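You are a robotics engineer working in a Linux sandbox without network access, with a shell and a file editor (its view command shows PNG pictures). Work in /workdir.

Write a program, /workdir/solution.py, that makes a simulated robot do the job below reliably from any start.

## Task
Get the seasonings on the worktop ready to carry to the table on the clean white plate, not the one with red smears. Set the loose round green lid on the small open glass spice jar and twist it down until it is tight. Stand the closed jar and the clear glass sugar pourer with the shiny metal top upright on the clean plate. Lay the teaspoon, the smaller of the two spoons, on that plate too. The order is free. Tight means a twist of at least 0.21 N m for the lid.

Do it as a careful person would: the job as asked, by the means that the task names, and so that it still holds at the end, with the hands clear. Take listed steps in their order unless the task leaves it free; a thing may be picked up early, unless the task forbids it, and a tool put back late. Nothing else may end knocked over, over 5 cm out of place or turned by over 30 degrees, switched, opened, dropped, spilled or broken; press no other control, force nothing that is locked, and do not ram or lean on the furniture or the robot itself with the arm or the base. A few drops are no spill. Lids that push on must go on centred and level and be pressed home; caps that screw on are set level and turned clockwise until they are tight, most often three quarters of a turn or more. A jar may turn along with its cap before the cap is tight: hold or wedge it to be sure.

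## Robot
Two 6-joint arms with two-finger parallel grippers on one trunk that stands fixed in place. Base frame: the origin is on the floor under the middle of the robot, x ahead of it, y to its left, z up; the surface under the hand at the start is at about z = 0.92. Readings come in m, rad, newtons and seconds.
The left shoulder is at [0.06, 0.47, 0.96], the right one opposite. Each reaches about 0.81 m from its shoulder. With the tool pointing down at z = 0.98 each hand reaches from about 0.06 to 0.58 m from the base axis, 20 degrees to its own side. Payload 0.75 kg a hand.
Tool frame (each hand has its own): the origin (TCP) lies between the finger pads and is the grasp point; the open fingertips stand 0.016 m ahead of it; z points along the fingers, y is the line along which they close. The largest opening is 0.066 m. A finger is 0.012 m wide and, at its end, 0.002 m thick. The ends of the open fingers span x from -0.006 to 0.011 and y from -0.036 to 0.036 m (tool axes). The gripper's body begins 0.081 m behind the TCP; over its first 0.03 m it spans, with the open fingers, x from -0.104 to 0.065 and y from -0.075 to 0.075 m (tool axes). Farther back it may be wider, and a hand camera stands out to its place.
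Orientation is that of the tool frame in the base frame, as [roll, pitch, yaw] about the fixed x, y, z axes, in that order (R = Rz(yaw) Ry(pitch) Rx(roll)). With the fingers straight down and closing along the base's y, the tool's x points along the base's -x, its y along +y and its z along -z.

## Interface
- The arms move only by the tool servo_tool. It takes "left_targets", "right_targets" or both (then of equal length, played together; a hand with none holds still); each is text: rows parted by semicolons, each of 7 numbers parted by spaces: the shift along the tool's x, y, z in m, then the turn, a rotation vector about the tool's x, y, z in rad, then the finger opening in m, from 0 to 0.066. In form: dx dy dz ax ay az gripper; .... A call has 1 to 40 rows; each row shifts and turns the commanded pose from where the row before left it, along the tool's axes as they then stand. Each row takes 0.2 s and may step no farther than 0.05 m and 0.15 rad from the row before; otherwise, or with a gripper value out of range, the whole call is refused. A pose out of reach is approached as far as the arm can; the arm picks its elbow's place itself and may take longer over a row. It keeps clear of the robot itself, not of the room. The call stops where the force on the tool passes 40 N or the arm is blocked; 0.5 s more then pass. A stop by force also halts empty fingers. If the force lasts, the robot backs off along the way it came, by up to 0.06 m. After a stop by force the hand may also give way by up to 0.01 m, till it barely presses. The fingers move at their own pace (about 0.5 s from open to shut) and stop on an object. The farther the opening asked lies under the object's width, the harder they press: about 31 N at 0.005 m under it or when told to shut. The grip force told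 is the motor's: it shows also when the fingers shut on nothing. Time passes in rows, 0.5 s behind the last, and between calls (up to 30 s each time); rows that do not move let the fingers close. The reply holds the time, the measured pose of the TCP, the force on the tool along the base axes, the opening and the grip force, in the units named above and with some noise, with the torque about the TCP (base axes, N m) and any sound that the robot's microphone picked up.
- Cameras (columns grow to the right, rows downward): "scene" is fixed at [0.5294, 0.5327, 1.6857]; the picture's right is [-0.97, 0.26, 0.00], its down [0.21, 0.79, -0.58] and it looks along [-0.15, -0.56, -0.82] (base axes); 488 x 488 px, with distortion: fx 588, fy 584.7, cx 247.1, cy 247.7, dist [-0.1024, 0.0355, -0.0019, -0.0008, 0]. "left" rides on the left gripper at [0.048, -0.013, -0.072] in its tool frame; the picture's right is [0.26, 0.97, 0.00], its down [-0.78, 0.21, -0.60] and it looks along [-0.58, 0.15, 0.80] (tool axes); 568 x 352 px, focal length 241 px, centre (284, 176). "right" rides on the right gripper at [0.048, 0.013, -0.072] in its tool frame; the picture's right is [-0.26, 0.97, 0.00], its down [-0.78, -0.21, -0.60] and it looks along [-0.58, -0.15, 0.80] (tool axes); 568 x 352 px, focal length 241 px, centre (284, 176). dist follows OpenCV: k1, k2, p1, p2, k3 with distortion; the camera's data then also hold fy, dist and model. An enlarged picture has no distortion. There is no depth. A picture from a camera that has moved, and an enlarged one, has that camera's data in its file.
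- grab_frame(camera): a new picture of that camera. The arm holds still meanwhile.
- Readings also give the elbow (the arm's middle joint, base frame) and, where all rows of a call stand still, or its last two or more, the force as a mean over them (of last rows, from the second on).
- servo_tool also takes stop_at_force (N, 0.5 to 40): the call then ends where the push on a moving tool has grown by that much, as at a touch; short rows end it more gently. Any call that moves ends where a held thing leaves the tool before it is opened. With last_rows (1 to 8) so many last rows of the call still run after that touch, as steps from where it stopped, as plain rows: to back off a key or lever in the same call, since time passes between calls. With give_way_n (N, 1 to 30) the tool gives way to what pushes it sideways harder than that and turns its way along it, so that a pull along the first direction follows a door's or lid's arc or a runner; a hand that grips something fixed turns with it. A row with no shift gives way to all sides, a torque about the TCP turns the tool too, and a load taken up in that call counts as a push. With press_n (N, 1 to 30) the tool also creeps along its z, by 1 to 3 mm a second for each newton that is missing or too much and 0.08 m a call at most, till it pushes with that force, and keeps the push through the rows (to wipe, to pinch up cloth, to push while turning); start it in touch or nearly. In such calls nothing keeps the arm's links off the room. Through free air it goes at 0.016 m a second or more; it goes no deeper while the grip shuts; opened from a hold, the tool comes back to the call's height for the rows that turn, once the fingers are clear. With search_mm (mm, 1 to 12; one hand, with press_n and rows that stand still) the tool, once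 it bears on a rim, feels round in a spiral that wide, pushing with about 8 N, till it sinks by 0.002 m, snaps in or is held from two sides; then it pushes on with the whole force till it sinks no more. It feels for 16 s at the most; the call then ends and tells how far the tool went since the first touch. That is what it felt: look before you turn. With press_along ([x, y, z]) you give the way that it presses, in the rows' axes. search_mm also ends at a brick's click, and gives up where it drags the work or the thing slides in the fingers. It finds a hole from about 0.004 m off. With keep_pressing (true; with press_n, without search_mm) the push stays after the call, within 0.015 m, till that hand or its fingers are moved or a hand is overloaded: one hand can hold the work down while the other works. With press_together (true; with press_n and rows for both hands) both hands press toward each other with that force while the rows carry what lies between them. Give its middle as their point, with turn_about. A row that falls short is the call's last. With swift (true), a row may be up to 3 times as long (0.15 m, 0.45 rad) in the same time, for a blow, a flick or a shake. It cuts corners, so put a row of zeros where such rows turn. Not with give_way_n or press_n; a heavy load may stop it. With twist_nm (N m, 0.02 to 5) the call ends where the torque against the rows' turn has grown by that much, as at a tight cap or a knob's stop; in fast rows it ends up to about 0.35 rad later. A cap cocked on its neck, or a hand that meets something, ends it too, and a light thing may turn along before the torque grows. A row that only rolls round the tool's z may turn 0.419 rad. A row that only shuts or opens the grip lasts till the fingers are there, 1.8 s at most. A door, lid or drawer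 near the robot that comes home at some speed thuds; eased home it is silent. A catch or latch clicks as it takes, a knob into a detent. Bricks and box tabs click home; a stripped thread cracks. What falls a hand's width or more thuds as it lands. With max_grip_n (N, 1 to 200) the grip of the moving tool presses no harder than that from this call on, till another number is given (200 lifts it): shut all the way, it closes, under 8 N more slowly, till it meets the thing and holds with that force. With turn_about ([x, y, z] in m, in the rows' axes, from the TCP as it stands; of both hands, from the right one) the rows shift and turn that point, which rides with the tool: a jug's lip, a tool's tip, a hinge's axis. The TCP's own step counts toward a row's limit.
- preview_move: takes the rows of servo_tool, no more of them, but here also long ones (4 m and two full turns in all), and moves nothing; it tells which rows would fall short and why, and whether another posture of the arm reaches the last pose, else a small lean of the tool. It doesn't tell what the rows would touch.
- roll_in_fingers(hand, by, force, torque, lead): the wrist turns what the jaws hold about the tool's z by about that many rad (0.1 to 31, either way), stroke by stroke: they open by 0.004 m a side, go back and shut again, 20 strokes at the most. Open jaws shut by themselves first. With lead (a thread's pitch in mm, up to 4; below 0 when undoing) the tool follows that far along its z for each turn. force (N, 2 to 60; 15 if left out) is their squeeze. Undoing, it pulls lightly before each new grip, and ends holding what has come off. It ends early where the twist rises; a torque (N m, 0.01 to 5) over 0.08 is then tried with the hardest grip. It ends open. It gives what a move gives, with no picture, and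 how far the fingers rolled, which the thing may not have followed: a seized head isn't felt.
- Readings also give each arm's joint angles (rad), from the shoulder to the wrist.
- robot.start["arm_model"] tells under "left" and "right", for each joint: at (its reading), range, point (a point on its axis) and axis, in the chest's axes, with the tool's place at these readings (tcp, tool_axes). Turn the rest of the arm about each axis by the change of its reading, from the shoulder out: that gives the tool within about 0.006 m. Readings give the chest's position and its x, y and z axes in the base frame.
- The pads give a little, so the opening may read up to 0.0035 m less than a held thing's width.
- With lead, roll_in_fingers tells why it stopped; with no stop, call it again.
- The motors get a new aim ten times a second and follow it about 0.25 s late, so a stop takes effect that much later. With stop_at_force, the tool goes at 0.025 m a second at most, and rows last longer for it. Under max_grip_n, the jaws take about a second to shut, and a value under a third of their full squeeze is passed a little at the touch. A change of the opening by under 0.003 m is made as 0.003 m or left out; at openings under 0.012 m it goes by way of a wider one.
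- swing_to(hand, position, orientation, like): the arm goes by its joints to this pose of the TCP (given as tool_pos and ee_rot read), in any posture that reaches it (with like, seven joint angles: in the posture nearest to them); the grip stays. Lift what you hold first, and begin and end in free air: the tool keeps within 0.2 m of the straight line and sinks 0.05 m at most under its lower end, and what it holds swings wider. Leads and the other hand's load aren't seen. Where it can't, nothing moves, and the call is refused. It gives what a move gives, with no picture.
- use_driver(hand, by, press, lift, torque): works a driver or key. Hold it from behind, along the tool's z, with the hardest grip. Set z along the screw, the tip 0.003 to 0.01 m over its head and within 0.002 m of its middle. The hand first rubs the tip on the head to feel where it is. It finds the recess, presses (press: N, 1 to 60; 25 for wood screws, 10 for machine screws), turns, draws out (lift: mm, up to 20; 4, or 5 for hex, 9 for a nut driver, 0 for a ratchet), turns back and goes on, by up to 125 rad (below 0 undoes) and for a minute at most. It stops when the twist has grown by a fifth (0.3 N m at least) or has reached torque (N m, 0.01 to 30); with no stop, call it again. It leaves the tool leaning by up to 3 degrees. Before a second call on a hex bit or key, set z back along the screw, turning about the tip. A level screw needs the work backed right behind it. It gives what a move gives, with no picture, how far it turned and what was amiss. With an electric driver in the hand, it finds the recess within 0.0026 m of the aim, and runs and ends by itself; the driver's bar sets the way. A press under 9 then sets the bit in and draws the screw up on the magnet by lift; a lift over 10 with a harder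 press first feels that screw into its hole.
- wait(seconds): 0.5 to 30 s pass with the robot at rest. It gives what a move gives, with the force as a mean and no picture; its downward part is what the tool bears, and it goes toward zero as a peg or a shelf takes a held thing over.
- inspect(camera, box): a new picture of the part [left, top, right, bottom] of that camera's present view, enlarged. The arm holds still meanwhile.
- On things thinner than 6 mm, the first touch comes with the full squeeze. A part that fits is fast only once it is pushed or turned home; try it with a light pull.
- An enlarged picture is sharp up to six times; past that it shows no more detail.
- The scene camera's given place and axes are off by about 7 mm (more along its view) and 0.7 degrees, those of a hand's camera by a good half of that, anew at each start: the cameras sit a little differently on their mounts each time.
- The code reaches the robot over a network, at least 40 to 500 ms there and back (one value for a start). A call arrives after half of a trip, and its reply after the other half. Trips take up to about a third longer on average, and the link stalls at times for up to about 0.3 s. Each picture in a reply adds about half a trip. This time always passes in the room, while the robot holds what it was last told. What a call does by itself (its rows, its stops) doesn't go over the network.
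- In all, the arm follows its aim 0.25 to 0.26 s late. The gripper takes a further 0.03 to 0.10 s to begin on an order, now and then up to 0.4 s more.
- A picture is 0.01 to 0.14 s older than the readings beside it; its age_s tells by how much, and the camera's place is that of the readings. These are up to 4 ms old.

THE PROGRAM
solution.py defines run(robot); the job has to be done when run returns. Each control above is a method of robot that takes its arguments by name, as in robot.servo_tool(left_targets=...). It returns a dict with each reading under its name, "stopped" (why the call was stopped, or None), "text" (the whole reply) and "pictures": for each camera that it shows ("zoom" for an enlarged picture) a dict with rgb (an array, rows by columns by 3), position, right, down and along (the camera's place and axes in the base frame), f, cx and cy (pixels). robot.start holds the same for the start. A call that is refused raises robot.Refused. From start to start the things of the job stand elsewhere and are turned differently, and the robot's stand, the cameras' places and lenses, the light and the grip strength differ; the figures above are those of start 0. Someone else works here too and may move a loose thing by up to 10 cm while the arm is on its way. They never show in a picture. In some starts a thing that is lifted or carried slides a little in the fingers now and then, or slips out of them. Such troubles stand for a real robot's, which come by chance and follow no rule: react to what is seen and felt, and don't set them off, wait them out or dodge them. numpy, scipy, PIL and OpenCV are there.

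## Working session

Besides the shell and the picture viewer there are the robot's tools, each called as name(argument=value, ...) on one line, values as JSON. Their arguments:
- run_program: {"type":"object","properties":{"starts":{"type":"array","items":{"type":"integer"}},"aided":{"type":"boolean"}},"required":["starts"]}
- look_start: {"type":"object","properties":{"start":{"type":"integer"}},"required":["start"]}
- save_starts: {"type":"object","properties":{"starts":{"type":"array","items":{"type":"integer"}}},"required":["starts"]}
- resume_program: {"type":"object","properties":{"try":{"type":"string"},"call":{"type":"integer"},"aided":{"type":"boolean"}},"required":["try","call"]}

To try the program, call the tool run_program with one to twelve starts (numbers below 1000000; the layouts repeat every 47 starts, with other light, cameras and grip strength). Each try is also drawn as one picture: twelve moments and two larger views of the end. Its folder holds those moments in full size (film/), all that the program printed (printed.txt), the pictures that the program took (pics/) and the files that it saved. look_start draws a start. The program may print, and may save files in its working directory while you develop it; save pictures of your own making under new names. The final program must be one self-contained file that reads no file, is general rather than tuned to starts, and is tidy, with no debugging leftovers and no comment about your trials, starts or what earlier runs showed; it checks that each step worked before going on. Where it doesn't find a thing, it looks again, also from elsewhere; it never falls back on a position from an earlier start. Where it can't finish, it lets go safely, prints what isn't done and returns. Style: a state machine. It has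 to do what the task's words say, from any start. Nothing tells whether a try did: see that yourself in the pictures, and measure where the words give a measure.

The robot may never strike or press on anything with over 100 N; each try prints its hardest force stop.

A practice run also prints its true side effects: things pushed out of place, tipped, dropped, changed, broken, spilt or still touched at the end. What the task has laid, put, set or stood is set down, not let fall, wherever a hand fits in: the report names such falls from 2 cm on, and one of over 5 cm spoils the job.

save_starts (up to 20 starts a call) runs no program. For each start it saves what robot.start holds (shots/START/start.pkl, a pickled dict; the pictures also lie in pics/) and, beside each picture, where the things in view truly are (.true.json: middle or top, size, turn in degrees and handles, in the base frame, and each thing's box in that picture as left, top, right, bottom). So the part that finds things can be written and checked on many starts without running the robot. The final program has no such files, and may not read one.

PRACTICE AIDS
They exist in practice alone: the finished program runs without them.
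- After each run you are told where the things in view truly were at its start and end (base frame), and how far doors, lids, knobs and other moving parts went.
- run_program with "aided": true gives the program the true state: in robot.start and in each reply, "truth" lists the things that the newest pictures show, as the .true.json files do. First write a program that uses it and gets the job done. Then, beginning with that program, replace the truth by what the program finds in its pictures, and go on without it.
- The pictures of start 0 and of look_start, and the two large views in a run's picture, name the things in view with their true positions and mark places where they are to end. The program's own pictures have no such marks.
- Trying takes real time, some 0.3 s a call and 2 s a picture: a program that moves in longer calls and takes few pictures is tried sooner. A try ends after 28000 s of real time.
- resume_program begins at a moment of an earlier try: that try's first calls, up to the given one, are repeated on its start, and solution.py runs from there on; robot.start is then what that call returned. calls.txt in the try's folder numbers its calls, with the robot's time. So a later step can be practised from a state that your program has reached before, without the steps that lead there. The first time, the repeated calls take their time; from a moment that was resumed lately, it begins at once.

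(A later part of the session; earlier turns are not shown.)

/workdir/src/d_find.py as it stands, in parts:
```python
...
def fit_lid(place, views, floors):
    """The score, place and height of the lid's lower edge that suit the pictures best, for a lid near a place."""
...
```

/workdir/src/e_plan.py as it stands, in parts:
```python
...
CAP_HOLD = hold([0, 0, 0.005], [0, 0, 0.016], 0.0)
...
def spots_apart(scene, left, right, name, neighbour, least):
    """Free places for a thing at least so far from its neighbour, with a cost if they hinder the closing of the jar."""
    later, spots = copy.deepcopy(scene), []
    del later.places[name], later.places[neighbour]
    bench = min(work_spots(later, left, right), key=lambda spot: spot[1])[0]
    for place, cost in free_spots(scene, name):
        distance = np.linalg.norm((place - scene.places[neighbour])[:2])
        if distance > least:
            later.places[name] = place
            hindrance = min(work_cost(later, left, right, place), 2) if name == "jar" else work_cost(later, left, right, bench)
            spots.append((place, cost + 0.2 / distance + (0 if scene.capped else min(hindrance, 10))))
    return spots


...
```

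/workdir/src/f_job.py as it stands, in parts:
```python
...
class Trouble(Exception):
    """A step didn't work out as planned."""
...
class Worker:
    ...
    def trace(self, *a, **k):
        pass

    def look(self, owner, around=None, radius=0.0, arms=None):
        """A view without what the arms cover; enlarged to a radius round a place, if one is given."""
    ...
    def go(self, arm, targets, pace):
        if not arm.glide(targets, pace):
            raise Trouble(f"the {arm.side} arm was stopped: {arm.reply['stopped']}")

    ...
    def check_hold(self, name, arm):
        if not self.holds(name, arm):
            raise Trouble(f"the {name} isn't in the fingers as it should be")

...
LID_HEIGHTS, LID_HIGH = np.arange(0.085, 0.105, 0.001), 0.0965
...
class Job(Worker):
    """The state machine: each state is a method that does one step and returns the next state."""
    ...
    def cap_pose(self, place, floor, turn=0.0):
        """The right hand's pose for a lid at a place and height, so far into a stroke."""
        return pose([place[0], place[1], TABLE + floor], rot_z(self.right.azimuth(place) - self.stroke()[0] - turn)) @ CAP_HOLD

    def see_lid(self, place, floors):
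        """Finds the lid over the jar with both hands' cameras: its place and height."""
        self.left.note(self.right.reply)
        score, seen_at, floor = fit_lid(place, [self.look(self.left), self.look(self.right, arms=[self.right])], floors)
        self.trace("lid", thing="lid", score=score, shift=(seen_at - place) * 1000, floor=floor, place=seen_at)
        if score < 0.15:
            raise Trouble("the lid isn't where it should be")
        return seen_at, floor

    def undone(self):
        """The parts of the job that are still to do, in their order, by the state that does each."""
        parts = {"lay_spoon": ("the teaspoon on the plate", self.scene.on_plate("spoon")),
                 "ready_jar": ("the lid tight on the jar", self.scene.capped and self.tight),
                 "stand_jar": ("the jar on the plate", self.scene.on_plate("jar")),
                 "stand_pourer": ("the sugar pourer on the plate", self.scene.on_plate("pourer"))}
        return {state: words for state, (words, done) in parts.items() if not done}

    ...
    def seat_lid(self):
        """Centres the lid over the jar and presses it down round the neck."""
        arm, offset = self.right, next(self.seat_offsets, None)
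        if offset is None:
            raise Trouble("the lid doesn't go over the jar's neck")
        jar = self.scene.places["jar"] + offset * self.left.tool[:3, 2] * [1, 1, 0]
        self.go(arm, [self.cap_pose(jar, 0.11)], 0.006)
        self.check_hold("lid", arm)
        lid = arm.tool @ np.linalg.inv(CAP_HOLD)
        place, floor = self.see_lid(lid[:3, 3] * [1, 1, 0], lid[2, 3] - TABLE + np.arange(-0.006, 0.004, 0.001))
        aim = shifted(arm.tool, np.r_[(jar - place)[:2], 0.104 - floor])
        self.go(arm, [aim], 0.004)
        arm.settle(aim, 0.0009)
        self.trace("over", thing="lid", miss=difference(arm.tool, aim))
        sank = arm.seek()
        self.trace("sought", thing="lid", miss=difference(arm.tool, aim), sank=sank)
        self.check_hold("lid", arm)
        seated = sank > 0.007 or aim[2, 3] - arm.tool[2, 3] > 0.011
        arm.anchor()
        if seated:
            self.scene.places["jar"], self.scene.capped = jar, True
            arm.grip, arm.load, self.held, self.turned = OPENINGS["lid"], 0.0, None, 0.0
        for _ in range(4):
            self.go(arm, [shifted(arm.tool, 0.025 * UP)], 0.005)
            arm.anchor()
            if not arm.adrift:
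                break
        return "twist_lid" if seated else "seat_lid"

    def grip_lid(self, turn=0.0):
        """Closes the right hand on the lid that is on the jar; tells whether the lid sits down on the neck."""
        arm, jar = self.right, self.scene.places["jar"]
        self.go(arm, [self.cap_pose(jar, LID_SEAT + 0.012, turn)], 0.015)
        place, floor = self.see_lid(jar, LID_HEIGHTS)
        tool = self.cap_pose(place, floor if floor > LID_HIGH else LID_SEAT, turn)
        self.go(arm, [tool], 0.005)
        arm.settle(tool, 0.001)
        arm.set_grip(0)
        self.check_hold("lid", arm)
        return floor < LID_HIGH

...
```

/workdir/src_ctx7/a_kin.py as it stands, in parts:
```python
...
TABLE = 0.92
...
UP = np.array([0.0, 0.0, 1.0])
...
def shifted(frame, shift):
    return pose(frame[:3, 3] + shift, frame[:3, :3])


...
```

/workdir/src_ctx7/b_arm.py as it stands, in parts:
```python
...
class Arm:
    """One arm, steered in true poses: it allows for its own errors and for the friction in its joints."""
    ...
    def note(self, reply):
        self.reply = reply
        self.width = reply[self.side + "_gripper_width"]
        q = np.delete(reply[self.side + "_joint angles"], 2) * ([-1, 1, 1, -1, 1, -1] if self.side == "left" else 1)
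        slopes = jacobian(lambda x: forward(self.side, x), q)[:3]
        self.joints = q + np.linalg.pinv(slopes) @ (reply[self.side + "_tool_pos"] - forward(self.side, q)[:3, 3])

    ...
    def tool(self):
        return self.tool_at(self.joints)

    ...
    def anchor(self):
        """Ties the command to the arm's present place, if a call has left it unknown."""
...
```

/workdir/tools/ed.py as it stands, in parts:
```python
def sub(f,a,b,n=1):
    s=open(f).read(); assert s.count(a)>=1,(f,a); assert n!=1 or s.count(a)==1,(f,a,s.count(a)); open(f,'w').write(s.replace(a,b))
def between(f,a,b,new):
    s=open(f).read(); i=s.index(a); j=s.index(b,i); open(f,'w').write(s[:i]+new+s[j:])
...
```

```bash
cd /workdir; cat src/c_cal.py; cat tools/build.py tools/resume.py tools/ed.py; cat exp/faults.py
```

```text
# ---------------------------------------------------------------- pictures

def blur(image, sigma):
    return cv2.GaussianBlur(image, (0, 0), sigma)


def sample(image, uv):
    """Bilinear values of an image at an array of pixel places; 0 outside."""
    flat = np.asarray(uv, np.float32).reshape(-1, 2)
    padded = np.zeros((-(-len(flat) // 1024) * 1024, 2), np.float32)
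    padded[:len(flat)] = flat
    values = cv2.remap(image, padded.reshape(-1, 1024, 2), None, cv2.INTER_LINEAR)
    return values.reshape((-1,) + image.shape[2:])[:len(flat)].reshape(uv.shape[:-1] + image.shape[2:])


class Sheet:
    """A grid over the worktop: rows run along x, columns along y."""

    def __init__(self, step, x=(0.18, 0.82), y=(-0.56, 0.56)):
        self.step, self.origin = step, np.array([x[0], y[0]])
        self.shape = (round((x[1] - x[0]) / step), round((y[1] - y[0]) / step))

    def place(self, cells, height=0.0):
        xy = self.origin + self.step * np.asarray(cells, float)
        return np.concatenate([xy, np.full(xy.shape[:-1] + (1,), TABLE + height)], -1)

    def points(self, height=0.0):
        return self.place(np.moveaxis(np.indices(self.shape), 0, -1), height)

    def cells(self, points):
        return (np.asarray(points)[..., :2] - self.origin) / self.step


def ramp(x, zero, one):
    return np.clip((x - zero) / (one - zero), 0, 1)


class View:
    """A picture, the place from which it was truly taken, and what its colours suggest."""

    def __init__(self, owner, picture, hidden=(), enlarged=False):
        self.owner, self.joints, self.rgb, self.enlarged = owner, owner.joints, np.asarray(picture["rgb"]), enlarged
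        self.lens = np.array([[picture["f"], 0, picture["cx"]],
                              [0, picture.get("fy", picture["f"]), picture["cy"]], [0, 0, 1]])
        if picture.get("dist") is not None:
            self.rgb = cv2.undistort(self.rgb, self.lens, np.array(picture["dist"]))
        u, _, vt = np.linalg.svd(np.array([picture["right"], picture["down"], picture["along"]]).T)
        self.mount = np.linalg.inv(owner.tool_at(self.joints, 0 * owner.errors)) @ pose(picture["position"], u @ vt)
        self.slack = np.zeros(6)
        self.update()
        self.clear = np.ones(self.rgb.shape[:2], np.float32)
        self.clear = self.without(hidden).clear
        self.read_colours()

    def in_tool(self, errors):
        return pose(self.mount[:3, 3] + errors[6:9], rot(errors[9:12]) @ self.mount[:3, :3])

    def model(self, errors):
        return self.owner.tool_at(self.joints, errors) @ self.in_tool(errors)

    def update(self):
        frame = self.model(self.owner.errors)
        self.eye, self.axes = frame[:3, 3] + self.slack[:3], rot(self.slack[3:]) @ frame[:3, :3]

    def box_round(self, points):
        """The part of the picture in which this view's camera now sees some points."""
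        view = copy.copy(self)
        view.joints = self.owner.joints
        view.update()
        pixels, size = view.project(points), np.array(self.clear.shape[::-1])
        low = np.clip(pixels.min(0), 0, size - 80)
        return [int(v) for v in (*low, *np.clip(pixels.max(0), low + 80, size))]

    def without(self, bodies):
        """This view, less the parts of the picture that bodies with these corners cover."""
        view = copy.copy(self)
        view.clear = self.clear.copy()
        for corners in bodies:
            ahead = corners[(corners - self.eye) @ self.axes[:, 2] > 0.006]
            if len(ahead):
                hull = cv2.convexHull(self.project(ahead).astype(np.int32))
                cv2.fillConvexPoly(view.clear, hull, 0)
                cv2.polylines(view.clear, [hull], True, 0, 7)
        return view

    def project(self, points):
        q = (np.asarray(points) - self.eye) @ (self.axes @ self.lens.T)
        return np.where(q[..., 2:] > 0.005, q[..., :2] / np.maximum(q[..., 2:], 0.005), -1000.0)

    def from_above(self, image, sheet, height=0.0):
        """The image as it falls on a level plane, on the sheet's grid."""
        plane = np.array([[0, sheet.step, sheet.origin[0]], [sheet.step, 0, sheet.origin[1]],
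                          [0, 0, TABLE + height]])
        plane[:, 2] -= self.eye
        ahead = (np.arange(sheet.shape[0])[:, None] * (self.axes[:, 2] @ plane[:, 1])
                 + np.arange(sheet.shape[1]) * (self.axes[:, 2] @ plane[:, 0]) > -self.axes[:, 2] @ plane[:, 2])
        return ahead * cv2.warpPerspective(image, self.lens @ self.axes.T @ plane, sheet.shape[::-1],
                                           flags=cv2.INTER_LINEAR | cv2.WARP_INVERSE_MAP)

    def on_worktop(self):
        """The pixels that look at the middle of the worktop."""
        rows, columns = np.indices(self.clear.shape)
        rays = np.dstack([columns, rows, np.ones_like(rows)]) @ (self.axes @ np.linalg.inv(self.lens)).T
        hits = self.eye[:2] + rays[..., :2] * (TABLE - self.eye[2]) / np.minimum(rays[..., 2:], -0.001)
        return (abs(hits - [0.5, 0]) < [0.22, 0.5]).all(2)

    def showing(self, colour, floor):
        """The rating for a colour; on the white plate, steel and sugar show by their texture instead."""
        return self.colours["busy" if colour == "grey" and floor > 0.004 else colour]

    def read_colours(self):
        """Rates each pixel from 0 to 1 for the colours of the job, with the wood as the colour standard."""
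        red, light, blue = np.moveaxis(np.log(blur(self.rgb.astype(np.float32), 0.8) + 4), 2, 0)
        warm, green = red - blue, light - 0.67 * red - 0.33 * blue
        wood = (warm > 0.22) & (warm < 0.8) & (abs(green + 0.03) < 0.1) & (light > 4.3) & (self.clear > 0)
        wood &= self.on_worktop()
        if wood.mean() > 0.08:
            self.owner.wood = [float(np.median(x[wood])) for x in (warm, green, light)]
        warm, green, light = warm / self.owner.wood[0], green - self.owner.wood[1], light - self.owner.wood[2]
        plain = ramp(abs(green - 0.01), 0.15, 0.07)
        pale = plain * ramp(warm, 0.85, 0.25) * ramp(warm, -0.7, -0.4)
        white = pale * ramp(cv2.morphologyEx(light, cv2.MORPH_OPEN, np.ones((7, 7))), 0.1, 0.35)
        olive = ramp(green, 0.07, 0.19) * ramp(green, 0.48, 0.38) * ramp(warm, 0.2, 0.5) * ramp(warm, 2.0, 1.5)
        edges = ramp(cv2.morphologyEx(light, cv2.MORPH_GRADIENT, np.ones((3, 3))), 0.1, 0.3)
        self.colours = {
            "busy": cv2.morphologyEx(edges, cv2.MORPH_CLOSE, cv2.getStructuringElement(cv2.MORPH_ELLIPSE, (7, 7))),
            "wood": plain * ramp(warm, 0.5, 0.75) * ramp(warm, 1.9, 1.5) * ramp(light, -0.9, -0.6),
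            "white": white, "pale": pale, "grey": pale - white, "olive": olive,
            "jar": np.minimum(olive + pale * ramp(light, -0.15, 0.1), 1),
            "blue": ramp(warm, -0.3, -0.7),
            "green": ramp(green, 0.12, 0.5) * ramp(warm, -0.9, -0.6) * ramp(warm, 0.9, 0.6)}


# ---------------------------------------------------------------- self-calibration

GRAIN = Sheet(0.001)
SLACK_SPREAD = np.array([0.0002] * 3 + [0.0006] * 3)
# From coarse to fine: the grain's scales (mm), how far to search across and along it (mm), the matches' noise.
GRAIN_STAGES = [((2, 8), (36, 64), 0.003), ((2, 8), (10, 30), 0.001), ((1, 4), (4, 12), 0.0005), ((1, 4), (3, 8), 0.0003)]
FINGER_OUTLINE = np.array([[0.0164, -0.004], [0.0098, 0.016], [-0.0008, 0.016], [-0.004, -0.004]])


def grain(view, fine, coarse):
    """The wood's grain between two scales (mm) as seen from above, and where it shows."""
    shown = view.from_above(view.colours["wood"] * view.clear, GRAIN) > 0.5
    near = np.zeros(GRAIN.shape, np.uint8)
    drop = view.eye[2] - TABLE
    cv2.circle(near, GRAIN.cells(view.eye).astype(int)[::-1].tolist(), int(min(2.5 * drop, 0.002 * view.lens[0, 0]) / GRAIN.step), 1, -1)
    mask = cv2.erode(near & shown, np.ones((7, 7), np.uint8)).astype(np.float32)
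    grey = np.log(view.from_above(view.rgb[..., 1:].sum(2).astype(np.float32), GRAIN) + 10) * mask
    band = blur(grey, fine) / (blur(mask, fine) + 1e-4) - blur(grey, coarse) / (blur(mask, coarse) + 1e-4)
    band *= mask
    size = (6 * coarse + 1,) * 2
    return band / np.sqrt(cv2.blur(band * band, size) / (cv2.blur(mask, size) + 1e-4) + 1e-5), mask


def match_grain(first, second, reach, half=24):
    """Cells of one grain picture, their places in another, and how well those are fixed along y."""
    (a, mask_a), (b, mask_b) = first, second
    shared = cv2.blur(mask_a * mask_b, (2 * half, 2 * half))
    ri, rj = half + reach[0], half + reach[1]
    found = []
    for i, j in np.argwhere(shared[ri:-ri:28, rj:-rj:28] > 0.6) * 28 + (ri, rj):
        r = cv2.matchTemplate(b[i - ri:i + ri, j - rj:j + rj], a[i - half:i + half, j - half:j + half],
                              cv2.TM_CCOEFF_NORMED)
        m, n = np.unravel_index(r.argmax(), r.shape)
        if r[m, n] < 0.55 or m in (0, len(r) - 1):
            continue
        bend_x = 2 * r[m, n] - r[m - 1, n] - r[m + 1, n] + 1e-9
        bend_y, dn = 0.0, 0.0
        if 2 <= n < r.shape[1] - 2:
            bend_y = (2 * r[m, n] - r[m, n - 2] - r[m, n + 2]) / 4 + 1e-9
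            dn = (r[m, n + 2] - r[m, n - 2]) / (8 * bend_y)
        dm = (r[m + 1, n] - r[m - 1, n]) / (2 * bend_x)
        found.append((i, j, i + m + dm - reach[0], j + n + dn - reach[1], min(bend_y / bend_x, 1) ** 0.5))
    return np.array(found).reshape(-1, 5)


def hit_table(view, rays):
    """Where rays of a camera meet the worktop, and how that changes with the camera's pose."""
    d = rays @ view.axes.T
    d *= (TABLE - view.eye[2]) / d[:, 2:]
    by_shift = np.eye(3)[:2] - (d[:, :2] / d[:, 2:])[:, :, None] * UP
    return (view.eye + d)[:, :2], np.concatenate([by_shift, np.cross(d[:, None], by_shift)], 2)


def finger_pixels(view, mount, corners, opening):
    """Pixels of points (tool x, z) on the inner faces of the two fingers."""
    points = np.array([[[x, s * opening / 2, z] for x, z in corners] for s in (-1, 1)])
    q = (points - mount[..., None, None, :3, 3]) @ (mount[..., None, :3, :3] @ view.lens.T)
    return q[..., :2] / q[..., 2:]


def find_fingertips(views):
    """Pixels of the open fingertips, which stand still in a hand's pictures while all else moves."""
    view = views[0]
    light = np.mean([np.minimum(v.rgb.max(2), 130) for v in views], 0).astype(np.float32)
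    light = blur(light, 0.8)
    best = view.mount
    for step, gap in ((0.0016, 3.0), (0.0005, 1.5), (0.00015, 1.2)):
        mounts = np.array([shifted(best, step * np.array(s)) for s in itertools.product(range(-7, 8), repeat=3)])
        corners = finger_pixels(view, mounts, FINGER_OUTLINE, OPEN)
        edges = np.diff(corners, axis=2)
        normals = edges[..., ::-1] * np.array([[[1, -1]], [[-1, 1]]]) / np.linalg.norm(edges, axis=-1, keepdims=True)
        along = corners[:, :, :-1] + edges * np.linspace(0.1, 0.9, 9).reshape(-1, 1, 1, 1, 1)
        contrast = sample(light, along + gap * normals) - sample(light, along - gap * normals)
        best = mounts[contrast.sum((0, 2, 3)).argmax()]
    return finger_pixels(view, best, FINGER_OUTLINE[1:3], OPEN).mean(1)


def adjust(views, pairs, tips, noise):
    """One robust least-squares step on the arms' joint and camera errors; gives the share of good matches."""
    owners = list(dict.fromkeys(view.owner for view in views))
    size = len(ERROR_SPREAD)
    own = {owner: slice(size * k, size * (k + 1)) for k, owner in enumerate(owners)}
    start = size * len(owners)
    state = np.concatenate([owner.errors for owner in owners] + [view.slack for view in views])
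    weight = np.concatenate([owner.spread for owner in owners] + [SLACK_SPREAD] * len(views)) ** -2
    normal, gradient = np.diag(weight), -weight * state
    chains = np.zeros((len(views), 6, len(state)))
    for i, view in enumerate(views):
        chains[i, :, own[view.owner]] = jacobian(view.model, view.owner.errors)
        chains[i, :, start + 6 * i:start + 6 * i + 6] = np.eye(6)
    good = []
    for (i, j), (rays_i, rays_j, firm) in pairs.items():
        (a, by_i), (b, by_j) = hit_table(views[i], rays_i), hit_table(views[j], rays_j)
        w = np.c_[np.ones(len(firm)), firm] / noise
        good += list(abs(a - b)[:, 0] < 3 * noise)
        w /= np.sqrt(1 + ((a - b) * w) ** 2)
        rows = (by_i * w[..., None]).reshape(-1, 6) @ chains[i] - (by_j * w[..., None]).reshape(-1, 6) @ chains[j]
        normal += rows.T @ rows
        gradient -= rows.T @ ((a - b) * w).ravel()
    for arm in tips:
        view = next(v for v in views if v.owner is arm)
        miss = np.array([(finger_pixels(view, view.in_tool(arm.errors + e), FINGER_OUTLINE[1:3], OPEN).mean(1)
                          - tips[arm]).ravel() for e in np.r_[np.zeros((1, size)), 1e-5 * np.eye(size)]]) / 0.7
        rows = (miss[1:] - miss[0]).T / 1e-5
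        normal[own[arm], own[arm]] += rows.T @ rows
        gradient[own[arm]] -= rows.T @ miss[0]
    state += np.linalg.solve(normal, gradient)
    for owner in owners:
        owner.errors = state[own[owner]]
    for view, slack in zip(views, state[start:].reshape(-1, 6)):
        view.slack = slack
        view.update()
    return np.mean(good) if good else 0.0


def align(views, tips, stages):
    """Finds the errors of joints and camera mounts that make the wood's grain agree in the views."""
    share = 0.0
    for scales, reach, noise in stages:
        layers = [grain(view, *scales) for view in views]
        pairs = {}
        for i, j in itertools.combinations(range(len(views)), 2):
            found = match_grain(layers[i], layers[j], reach)
            if len(found) > 3:
                pairs[i, j] = ((GRAIN.place(found[:, :2]) - views[i].eye) @ views[i].axes,
                               (GRAIN.place(found[:, 2:4]) - views[j].eye) @ views[j].axes, found[:, 4])
        for _ in range(8):
            share = adjust(views, pairs, tips, noise)
    return share


def calibrate(views, arms):
    """Calibrates each arm by itself, then all cameras together; tells whether the outcome is believable."""
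    tips = {}
    for arm in arms:
        own = [view for view in views if view.owner is arm and not view.enlarged]
        tips[arm] = find_fingertips(own)
        align(own, {arm: tips[arm]}, GRAIN_STAGES[:3])
    for view in views:
        view.update()
    share = align(views, tips, GRAIN_STAGES)
    return share > 0.8 and all(max(abs(arm.errors / arm.spread)) < 4.5 for arm in arms)


import sys,glob
s=''.join(open(f).read() for f in sorted(glob.glob('/workdir/src/*.py')))
if len(sys.argv)>1:
    s+=open('/workdir/exp/rec.py').read()+''.join(open(f'/workdir/exp/{a}.py').read() for a in sys.argv[1:])+'\nrun = recorded(run)\n'
else: s=s.rstrip()+'\n'
compile(s,'solution.py','exec'); open('/workdir/solution.py','w').write(s); print(len(s.split('\n')),'lines')
"""python3 tools/resume.py RUN STATE_CALL exp... : dev build that restores the job's state of that call (as SNAP / job)"""
import sys,subprocess,base64
exec(open('/workdir/tools/lib.py').read())
d,call=sys.argv[1],int(sys.argv[2])
M=[m for m in marks(d,'state') if m['call']<=call][-1]
print('state',M['state'],'at call',M['call'])
open('/workdir/exp/snap.py','w').write('SNAP = %r\nSTATE = %r\ndef run(robot):\n    restore(robot, SNAP).work(STATE)\n'%(base64.b64encode(M['snap']).decode(),M['state']))
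subprocess.run(['python3','/workdir/tools/build.py','dev','snap']+sys.argv[3:])
def sub(f,a,b,n=1):
    s=open(f).read(); assert s.count(a)>=1,(f,a); assert n!=1 or s.count(a)==1,(f,a,s.count(a)); open(f,'w').write(s.replace(a,b))
def between(f,a,b,new):
    s=open(f).read(); i=s.index(a); j=s.index(b,i); open(f,'w').write(s[:i]+new+s[j:])
A,B,C,D,P,F=['/workdir/src/'+n+'.py' for n in('a_kin','b_arm','c_cal','d_find','e_plan','f_job')]
_go = Worker.go
def _faulty_go(self, arm, targets, pace):
    if not hasattr(self, 'faults'):
        rng = np.random.default_rng(int(abs(self.robot.start['left_tool_pos'][0] + self.robot.start['right_tool_pos'][1]) * 1e5))
        self.faults = dict(lid=[rng.uniform(.3, 1), rng.uniform(1, 1.9)], spoon=[rng.uniform(.05, .13)], pourer=[rng.uniform(.045, .09)])
    h = self.held
    if h and pace >= .012 and self.faults.get(h.name):
        f, cut = self.faults[h.name][0], None
        if h.name == 'lid' and len(targets) == 3:
            k = int(f); cut = list(targets[:k + 1]) + [between(targets[k], targets[k + 1], 101)[int(100 * (f - k))]]
        elif h.name != 'lid':
            d = self.scene.off_plate_centre((np.array(targets) @ np.linalg.inv(h.grasp))[:, :3, 3])
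            if d.min() < f < d[0]: cut = targets[:int(np.argmax(d < f)) + 1]
        if cut is not None:
            self.faults[h.name].pop(0); _go(self, arm, cut, pace); foot = (arm.tool @ np.linalg.inv(h.grasp))[:3, 3]
            arm.set_grip(arm.width + .01); arm.set_grip(0); self.watch(foot, .15)
            t = self.robot.truth[{'lid': 'lid', 'spoon': 'teaspoon', 'pourer': 'sugar pourer'}[h.name]]
            raise Trouble('drop %s z%.0f d%.0f -> tilt %s z%.0f off%.0f' % (h.name, 1e3 * (foot[2] - TABLE), 1e3 * self.scene.off_plate_centre(foot), t['tilt'], 1e3 * (t['centre'][2] - TABLE), 1e3 * np.linalg.norm(foot[:2] - t['centre'][:2])))
    _go(self, arm, targets, pace)
Worker.go = _faulty_go
```

```bash
cd /workdir; cat tools/seat_stats.py tools/seat_ds.py; cat exp/rec.py; cat tools/lib.py | head -80; cat tools/sum.py tools/tr.py; ls runs | tail -20
```

```text
exec(open('/workdir/tools/lib.py').read())
for d in sorted(glob.glob('runs/0[123]*_start*')):
    if int(d[5:8])<int(sys.argv[1]) or not os.path.exists(d+'/log.pkl'): continue
    M=marks(d)
    for i,m in enumerate(M):
        if m['name']=='over' and M[i+1]['name']=='sought':
            l,s=M[i-1],M[i+1]; T=lambda m,n:np.array(m['truth'][NAMES[n]]['centre'])
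            if m['truth']['lid']['tilt']>90: continue
            R=l['tools'][1]; ax=np.array([R[:2,0],R[:2,1]]); Lz=l['tools'][0][:2,2]; la=np.array([Lz,[-Lz[1],Lz[0]]])
            off=(T(m,'lid')-T(m,'jar'))[:2]*1e3; jar=m['places']['jar']; est=(l['place']-jar)[:2]*1e3; tru=(T(l,'lid')-T(l,'jar'))[:2]*1e3; nom=((R@np.linalg.inv(CAP_HOLD))[:2,3]-jar[:2])*1e3
            print('%-13s'%d[5:],'off',off.round(0),'|%.1f|'%np.linalg.norm(off),'fit-true(left axes)',(la@(est-tru)).round(1),'(right axes)',(ax@(est-tru)).round(1),'nom-true',(ax@(nom-tru)).round(1),'sank %.0f dz %.0f tilt %s z%.0f'%(s['sank']*1e3,s['miss'][2]*1e3,s['truth']['lid']['tilt'],T(s,'lid')[2]*1e3-920))
"""views of the lid hovering over the jar -> /tmp/seat.pkl"""
exec(open('/workdir/tools/lib.py').read())
out=[]
for d in sorted(glob.glob('runs/0[123]*_start*')):
    if int(d[5:8])<15 or not os.path.exists(d+'/log.pkl'): continue
    M=marks(d); L=None
    for i,m in enumerate(M):
        if m['name']=='over' and M[i-1]['name']=='lid' and m['truth']['lid']['tilt']<5:
            l=M[i-1]
            if L is None: L=[(k_,r) for n_,k_,r in pickle.load(open(d+'/log.pkl','rb'))[1:] if n_!='mark']
            V=[(k_['camera'],r['view'],list(r['pictures'].values())[0]) for k_,r in L[l['call']-2:l['call']] if 'view' in r]
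            T=lambda n:np.array(l['truth'][NAMES[n]]['centre'])
            if len(V)==2 and 'jar' in l['places']: out.append(dict(d=d[5:],V=V,true=T('lid')-T('jar'),jar=l['places']['jar'],fit=l['place'],floor=l['floor'],tools=l['tools']))
pickle.dump(out,open('/tmp/seat.pkl','wb')); print(len(out))


# ---- development only
import pickle, copy, traceback
np.set_printoptions(suppress=True, linewidth=200, precision=2)
LOG = []
def mark(name, **k): LOG.append(('mark', dict(k, name=name), {}))
class Rec:
    def __init__(s, robot):
        s.r = robot; s.start = robot.start; s.Refused = robot.Refused; s.truth = {}; s.keep('start', {}, robot.start)
    def keep(s, n, k, r):
        c = dict(r); c['pictures'] = {}
        for t in r.get('truth') or []: s.truth[t['name']] = t
        if n != 'start':
            for cam, p in (r.get('pictures') or {}).items():
                p = dict(p); p['png'] = cv2.imencode('.png', np.asarray(p.pop('rgb')))[1]; c['pictures'][cam] = p
        LOG.append((n, k, c))
    def __getattr__(s, n):
        f = getattr(s.r, n)
        def call(**k):
            try: r = f(**k)
            except s.Refused as e:
                mark('refused', call_name=n, text=str(e), truth=s.truth, places={}, tools=[]); raise
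            s.keep(n, k, r); return r
        return call
def recorded(f):
    def run(robot):
        try: f(Rec(robot))
        except Exception: print(traceback.format_exc()[-900:])
        finally: pickle.dump(LOG, open('log.pkl', 'wb'))
    return run
import sys,glob,pickle,time,os
sys.path.insert(0,'/workdir/tools')
for f in sorted(glob.glob('/workdir/src/*.py')): exec(compile(open(f).read(),f,'exec'))
from mont import mont
from types import SimpleNamespace as NS
np.set_printoptions(suppress=True,linewidth=220,precision=2)
def bgr(i): return np.ascontiguousarray(i[...,::-1])
def load_log(d):
    """-> start, list of (name, kwargs, reply) with pictures decoded"""
    L=pickle.load(open(d+'/log.pkl','rb'))
    for n,k,r in L:
        for p in (r.get('pictures') or {}).values() if isinstance(r,dict) else ():
            if 'png' in p: p['rgb']=cv2.imdecode(p.pop('png'),1)
    return L[0][2],L[1:]
def load_views(d):
    st,L=load_log(d); rb=NS(start=st); arms={h:Arm(rb,h) for h in SHOULDER}; V=[]
    for i,(n,k,r) in enumerate(L):
        if n in('grab_frame','inspect'):
            if k['camera'] in arms:
                a=arms[k['camera']]; v=View(a,list(r['pictures'].values())[0],a.finger_hulls()); v.truth=r.get('truth'); v.call=i; V.append(v)
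        elif isinstance(r,dict) and 'left_tool_pos' in r:
            for a in arms.values(): a.note(r)
    return arms,V,L
def old_views(d):
    L=pickle.load(open(d+'/log.pkl','rb')); rb=NS(start=L[0][1]); arms={h:Arm(rb,h) for h in SHOULDER}; V=[]
    for t,r,e in L:
        if t=='pic': a=arms[e[0]]; a.note(e[2]); V.append(View(a,r['pictures'][e[0]],a.finger_hulls()))
    return arms,V,None
def cal_views(d,n=18):
    """calibrated views of a run (cached)"""
    old='006_' in d; arms,V,L=(old_views if old else load_views)(d); S=V if old else V[:n]
    if not os.path.exists(d+'/cal.pkl'):
        tips={a:find_fingertips([v for v in S if v.owner is a]) for a in arms.values()}
        sh=calibrate(S,tips); pickle.dump(({h:a.errors for h,a in arms.items()},[v.slack for v in S],sh[0] if isinstance(sh,tuple) else sh),open(d+'/cal.pkl','wb'))
    E,K,sh=pickle.load(open(d+'/cal.pkl','rb'))
    for h in arms: arms[h].errors=E[h]
    for v,k in zip(S,K): v.slack=k
    for v in V: v.update()
    return arms,V,L
NAMES={'lid':'lid','jar':'spice jar','pourer':'sugar pourer','spoon':'teaspoon','plate':'side plate'}
def start_truth(d):
    s=int(d.rstrip('/').split('start')[-1])%47; T={}
    import json
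    for c in ['scene','left','right']:
        for t in json.load(open(f'/workdir/shots/{s}/pics/000_{c}.true.json'))['things']: T.setdefault(t['name'],t)
    return {k:np.array([*T[n]['centre'][:2],np.radians(T[n]['yaw'])]) for k,n in NAMES.items() if n in T}
def lid_offset(V,lid):
    P=[]; lid=np.r_[lid[:2],0.929]
    for v in V:
        uv=v.project(lid)
        if not(30<uv[0]<540 and 25<uv[1]<320): continue
        f=v.rgb.astype(float); g=((f[...,1]>1.25*f[...,0])&(f[...,1]>1.25*f[...,2])).astype(np.uint8); k,lab,st,cen=cv2.connectedComponentsWithStats(g)
        i=lab[int(uv[1]),int(uv[0])]
        if i==0: continue
        ray=v.axes@np.linalg.inv(v.lens)@np.r_[cen[i],1]; P.append(v.eye+ray*(lid[2]-v.eye[2])/ray[2]-lid)
    return np.r_[np.median(P,0)[:2],0]
def run_views(d,lo=0,hi=9999):
    """call number -> View as the program had it, with .truth (name->dict) as known then"""
    L=pickle.load(open(d+'/log.pkl','rb')); n=0; out={}; truth={}; ci=0
    for name,k,r in L:
        if name=='mark': continue
        for t in r.get('truth') or []: truth[t['name']]=t
        if name=='start': continue
        n+=1
        if 'view' in r and lo<=n<=hi:
            p=list(r['pictures'].values())[0]; p['rgb']=cv2.imdecode(p['png'],1); o=SceneCamera(); o.wood=list(r['view']['wood']); o.side=k['camera']
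            v=View(o,p); v.eye,v.axes=r['view']['eye'],r['view']['axes']; v.clear=np.unpackbits(r['view']['clear'])[:v.clear.size].reshape(v.clear.shape).astype(np.float32)
            o.wood=list(r['view']['wood']); v.read_colours(); v.truth={a:truth[b] for a,b in NAMES.items() if b in truth}; v.side=k['camera']; v.call=n; out[n]=v
    return out
def marks(d,name=None):
    L=pickle.load(open(d+'/log.pkl','rb')); n=0; out=[]
    for a,k,r in L[1:]:
        if a!='mark': n+=1
        elif name in(None,k['name']): out.append(dict(k,call=n))
    return out
def frame_offset(d):
    """calibrated minus true xy, from the survey's lid and plate"""
    F={m['thing']:m for m in marks(d,'found')}
    return np.r_[np.mean([(F[k]['found'][0][1] if 'found' in F[k] else F[k]['place'])[:2]-F[k]['truth'][NAMES[k]]['centre'][:2] for k in('lid','jar','plate')],0),0]
def shade(v): return (bgr(v.rgb)*(0.6+0.4*v.clear[...,None])).astype(np.uint8)
"""one-paragraph summary of runs: moves, alarms, lid data, worst errors"""
exec(open('/workdir/tools/lib.py').read())
for d in sys.argv[1:]:
    if not os.path.exists(d+'/log.pkl'): continue
    M=marks(d); o=[]; off=frame_offset(d); worst={}
    for m in M:
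        n=m['name']; t=m['truth'].get(NAMES.get(m.get('thing')))
        if n=='surveyed' and not m['ok']: o.append('BADCAL')
        if n=='plan' and m['arm']: o.append('%s:%s%.0f'%(m['thing'][:3],m['arm'][0],m['cost']))
        if n=='moved': o.append('MOVED %s@%d(%.0f,%.0f)'%(m['thing'][:3],m['call'],*m['shift'][:2]))
        if n=='state' and m['state']=='recover': o.append('RECOVER@%d'%m['call'])
        if n=='trouble' and 'Trouble' not in m['text'][-150:]: o.append('EXC '+m['text'][-300:])
        if n=='state' and m['state']=='undo_lid': o.append('UNDO@%d'%m['call'])
        if n=='refused': o.append('refused@%d'%m['call'])
        if n=='sought': o.append('sank%.0f'%(m['sank']*1e3))
        if n=='lid': o.append('f%.0f'%(m['floor']*1e3))
        if n=='stroke': o.append('T%.1f:%d'%(m.get('turned',0),max(m['torques'])))
        if n=='at grasp' and np.linalg.norm(m['miss'][:3])>.003: o.append('miss%.0f@%d'%(np.linalg.norm(m['miss'][:3])*1e3,m['call']))
        if n=='down' and abs(m['miss'][2])>.003: o.append('down%+.0f@%d'%(m['miss'][2]*1e3,m['call']))
        if n=='carried' and m['thing']=='spoon' and m['width']<.003: o.append('rolled')
        if n=='again' and t:
            e=np.linalg.norm(m['place'][:2]-off[:2]-t['centre'][:2])*1e3
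            if e>6 or m['score']<.4: o.append('again %s@%d %.2f/%.0f'%(m['thing'][:3],m['call'],m['score'],e))
    T=M[-1]['truth']
    print(d[5:],' '.join(o),'| tilts',[T[NAMES[k]]['tilt'] for k in('spoon','jar','pourer','lid')],'lid-jar %.0f'%(1e3*(T['lid']['centre'][2]-T['spice jar']['centre'][2])))
"""prints the trace of a run"""
import pickle,sys,numpy as np,re
np.set_printoptions(suppress=True,linewidth=200,precision=1)
NAMES={'lid':'lid','jar':'spice jar','pourer':'sugar pourer','spoon':'teaspoon','plate':'side plate'}
def short(t): return ' | '.join(l for l in t.split('\n') if not re.match(r'(left|right)_(tool_pos|ee_rot|joint|elbow|gripper|torque|contact)|chest|clock|stops so far|head pan|(left|right)_mean force|(left|right) joints allow',l))
def show(d,verbose=False,lo=0,hi=9999):
    L=pickle.load(open(d+'/log.pkl','rb')); n=0; clock=0; rv=[]; F=[]; off=np.zeros(2)
    for name,k,r in L[1:]:
        if name!='mark':
            n+=1; clock=r.get('clock',clock)
            if lo<=n<=hi and 'text' in r and name not in('grab_frame','inspect') and short(r['text']).strip(): print(n,name,'>>',short(r['text'])[:420])
            continue
        w=k['name']
        if not lo<=n<=hi: continue
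        if w=='review':
            if k['seen']>.5 and (verbose or k['score']<0.35): rv.append('%s %.2f/%.1f'%(k['thing'][:3],k['score'],k['seen']))
            continue
        if rv and w!='found': print('     rv:',', '.join(rv)); rv=[]
        if w=='found':
            t=k['truth'].get(NAMES[k['thing']]); e=(k['place'][:2]-t['centre'][:2])*1e3 if t else np.zeros(2); F.append(e); rv.append('%s %.2f %s'%(k['thing'][:3],k['score'],e.round(0))); off=np.median(F,0); continue
        o=[]
        for a,v in k.items():
            if a in('name','snap','truth','tools','text','places','place'): continue
            if a=='miss': v=np.r_[v[:3]*1e3,np.degrees(v[3:])]
            if a=='grasp' and v is not None: v='p%.2f'%np.arccos(-v[2,2])
            if a=='goal' and v is not None: v=str((v*[1e3,1e3,57.3]).round(0))
            if a=='width': v=round(v*1e3,1)
            if isinstance(v,float): v=round(v,3)
            o.append(str(v) if a in('thing','state','arm','grasp') else f'{a}={v}')
        t=k['truth'].get(NAMES.get(k.get('thing')))
        if t and 'place' in k: o.append('err=%s'%((k['place'][:2]-t['centre'][:2])*1e3-off).round(1))
        if t and w in('lid','placed','sought','again'): o.append('z%.0f tilt %s'%(t['centre'][2]*1e3-920,t['tilt']))
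        elif t and verbose: o.append('T%s tilt %s'%(t['centre'],t['tilt']))
        if not(w=='state' and k['state']=='choose' and not verbose): print(n,'%.0fs'%clock,w,' '.join(o))
    if rv: print('     rv:',', '.join(rv))
if __name__=='__main__':
    a=sys.argv[1:]; v='-v' in a; a=[x for x in a if x!='-v']
    show(a[0],v,*map(int,a[1:]))
024_start3
024_start32
024_start33
024_start34
024_start37
024_start8
025_start34
026_start37
027_start12
027_start35
027_start36
027_start38
027_start39
027_start7
028_start0
028_start13
028_start2
028_start21
028_start22
028_start5
```

```bash
cd /workdir; cp -r src src_ctx8; cat > /tmp/e.py <<'EOF'
exec(open('/workdir/tools/ed.py').read())
between(F,'    def see_lid(self, place, floors):','    def undone(self):','''    def look_at_neck(self):
        """Views of the jar's top from the left hand and from the right one."""
        self.left.note(self.right.reply)
        return [self.look(self.left), self.look(self.right, arms=[self.right])]

    def see_lid(self, views, place, floors):
        """Finds the lid over the jar: its place and height."""
        score, seen_at, floor = fit_lid(place, views, floors)
        self.trace("lid", thing="lid", score=score, shift=(seen_at - place) * 1000, floor=floor, place=seen_at)
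        if score < 0.15:
            raise Trouble("the lid isn't where it should be")
        return seen_at, floor

''')
between(F,'''        jar = self.scene.places["jar"] + offset *''','''        aim = shifted(arm.tool, np.r_[(jar - place)''','''        jar = self.scene.places["jar"] + offset * self.left.tool[:3, 2] * [1, 1, 0]
        self.go(arm, [self.cap_pose(jar, 0.11)], 0.006)
        self.check_hold("lid", arm)
        lid, views = (arm.tool @ np.linalg.inv(CAP_HOLD))[:3, 3], self.look_at_neck()
        place, floor = self.see_lid(views, lid * [1, 1, 0], lid[2] - TABLE + np.arange(-0.006, 0.004, 0.001))
        jar = find_neck(jar, views[0])
''')
sub(F,'place, floor = self.see_lid(jar, LID_HEIGHTS)','place, floor = self.see_lid(self.look_at_neck(), jar, LID_HEIGHTS)')
sub(P,'''    del later.places[name], later.places[neighbour]
''','''    later.places = {other: place for other, place in scene.places.items() if other not in (name, neighbour)}
''')
EOF
python3 /tmp/e.py
cat > exp/seat.py <<'EOF'
_neck, _seek = find_neck, Arm.seek
_J = {}
def find_neck(place, view):
    job = _J['job']; k = _J['k'] = _J.get('k', -1) + 1
    rng = np.random.default_rng(int(abs(job.robot.start['left_tool_pos'][0] + job.robot.start['right_tool_pos'][1]) * 1e5) + k)
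    R = job.right.tool; o = rng.choice([-1, 1]) * rng.uniform(.0025, .0055) * R[:3, 0] + rng.normal(0, .001) * R[:3, 1]
    _J['neck'] = _neck(place, view); _J['o'] = o
    return _J['neck'] + o * [1, 1, 0]
def seek(self):
    s = _seek(self); job = _J['job']
    V = job.look_at_neck(); sc, at, fl = fit_lid(_J['neck'], V, LID_HEIGHTS)
    job.trace('after', thing='lid', score=sc, shift=(at - _J['neck']) * 1000, floor=fl, sank=s, o=_J['o'] * 1000, neck=_J['neck'])
    self.anchor()
    for _ in range(4):
        job.go(self, [shifted(self.tool, 0.025 * UP)], 0.005); self.anchor()
        if not self.adrift: break
    raise Trouble('again')
Arm.seek = seek
_init = Job.__init__
def init(self, robot):
    _init(self, robot); _J['job'] = self
Job.__init__ = init
Job.undone = lambda self: {'ready_jar': 'x'} if _J.get('k', -1) < 3 else {}
EOF
python3 tools/build.py dev seat
```

```text
1760 lines
```

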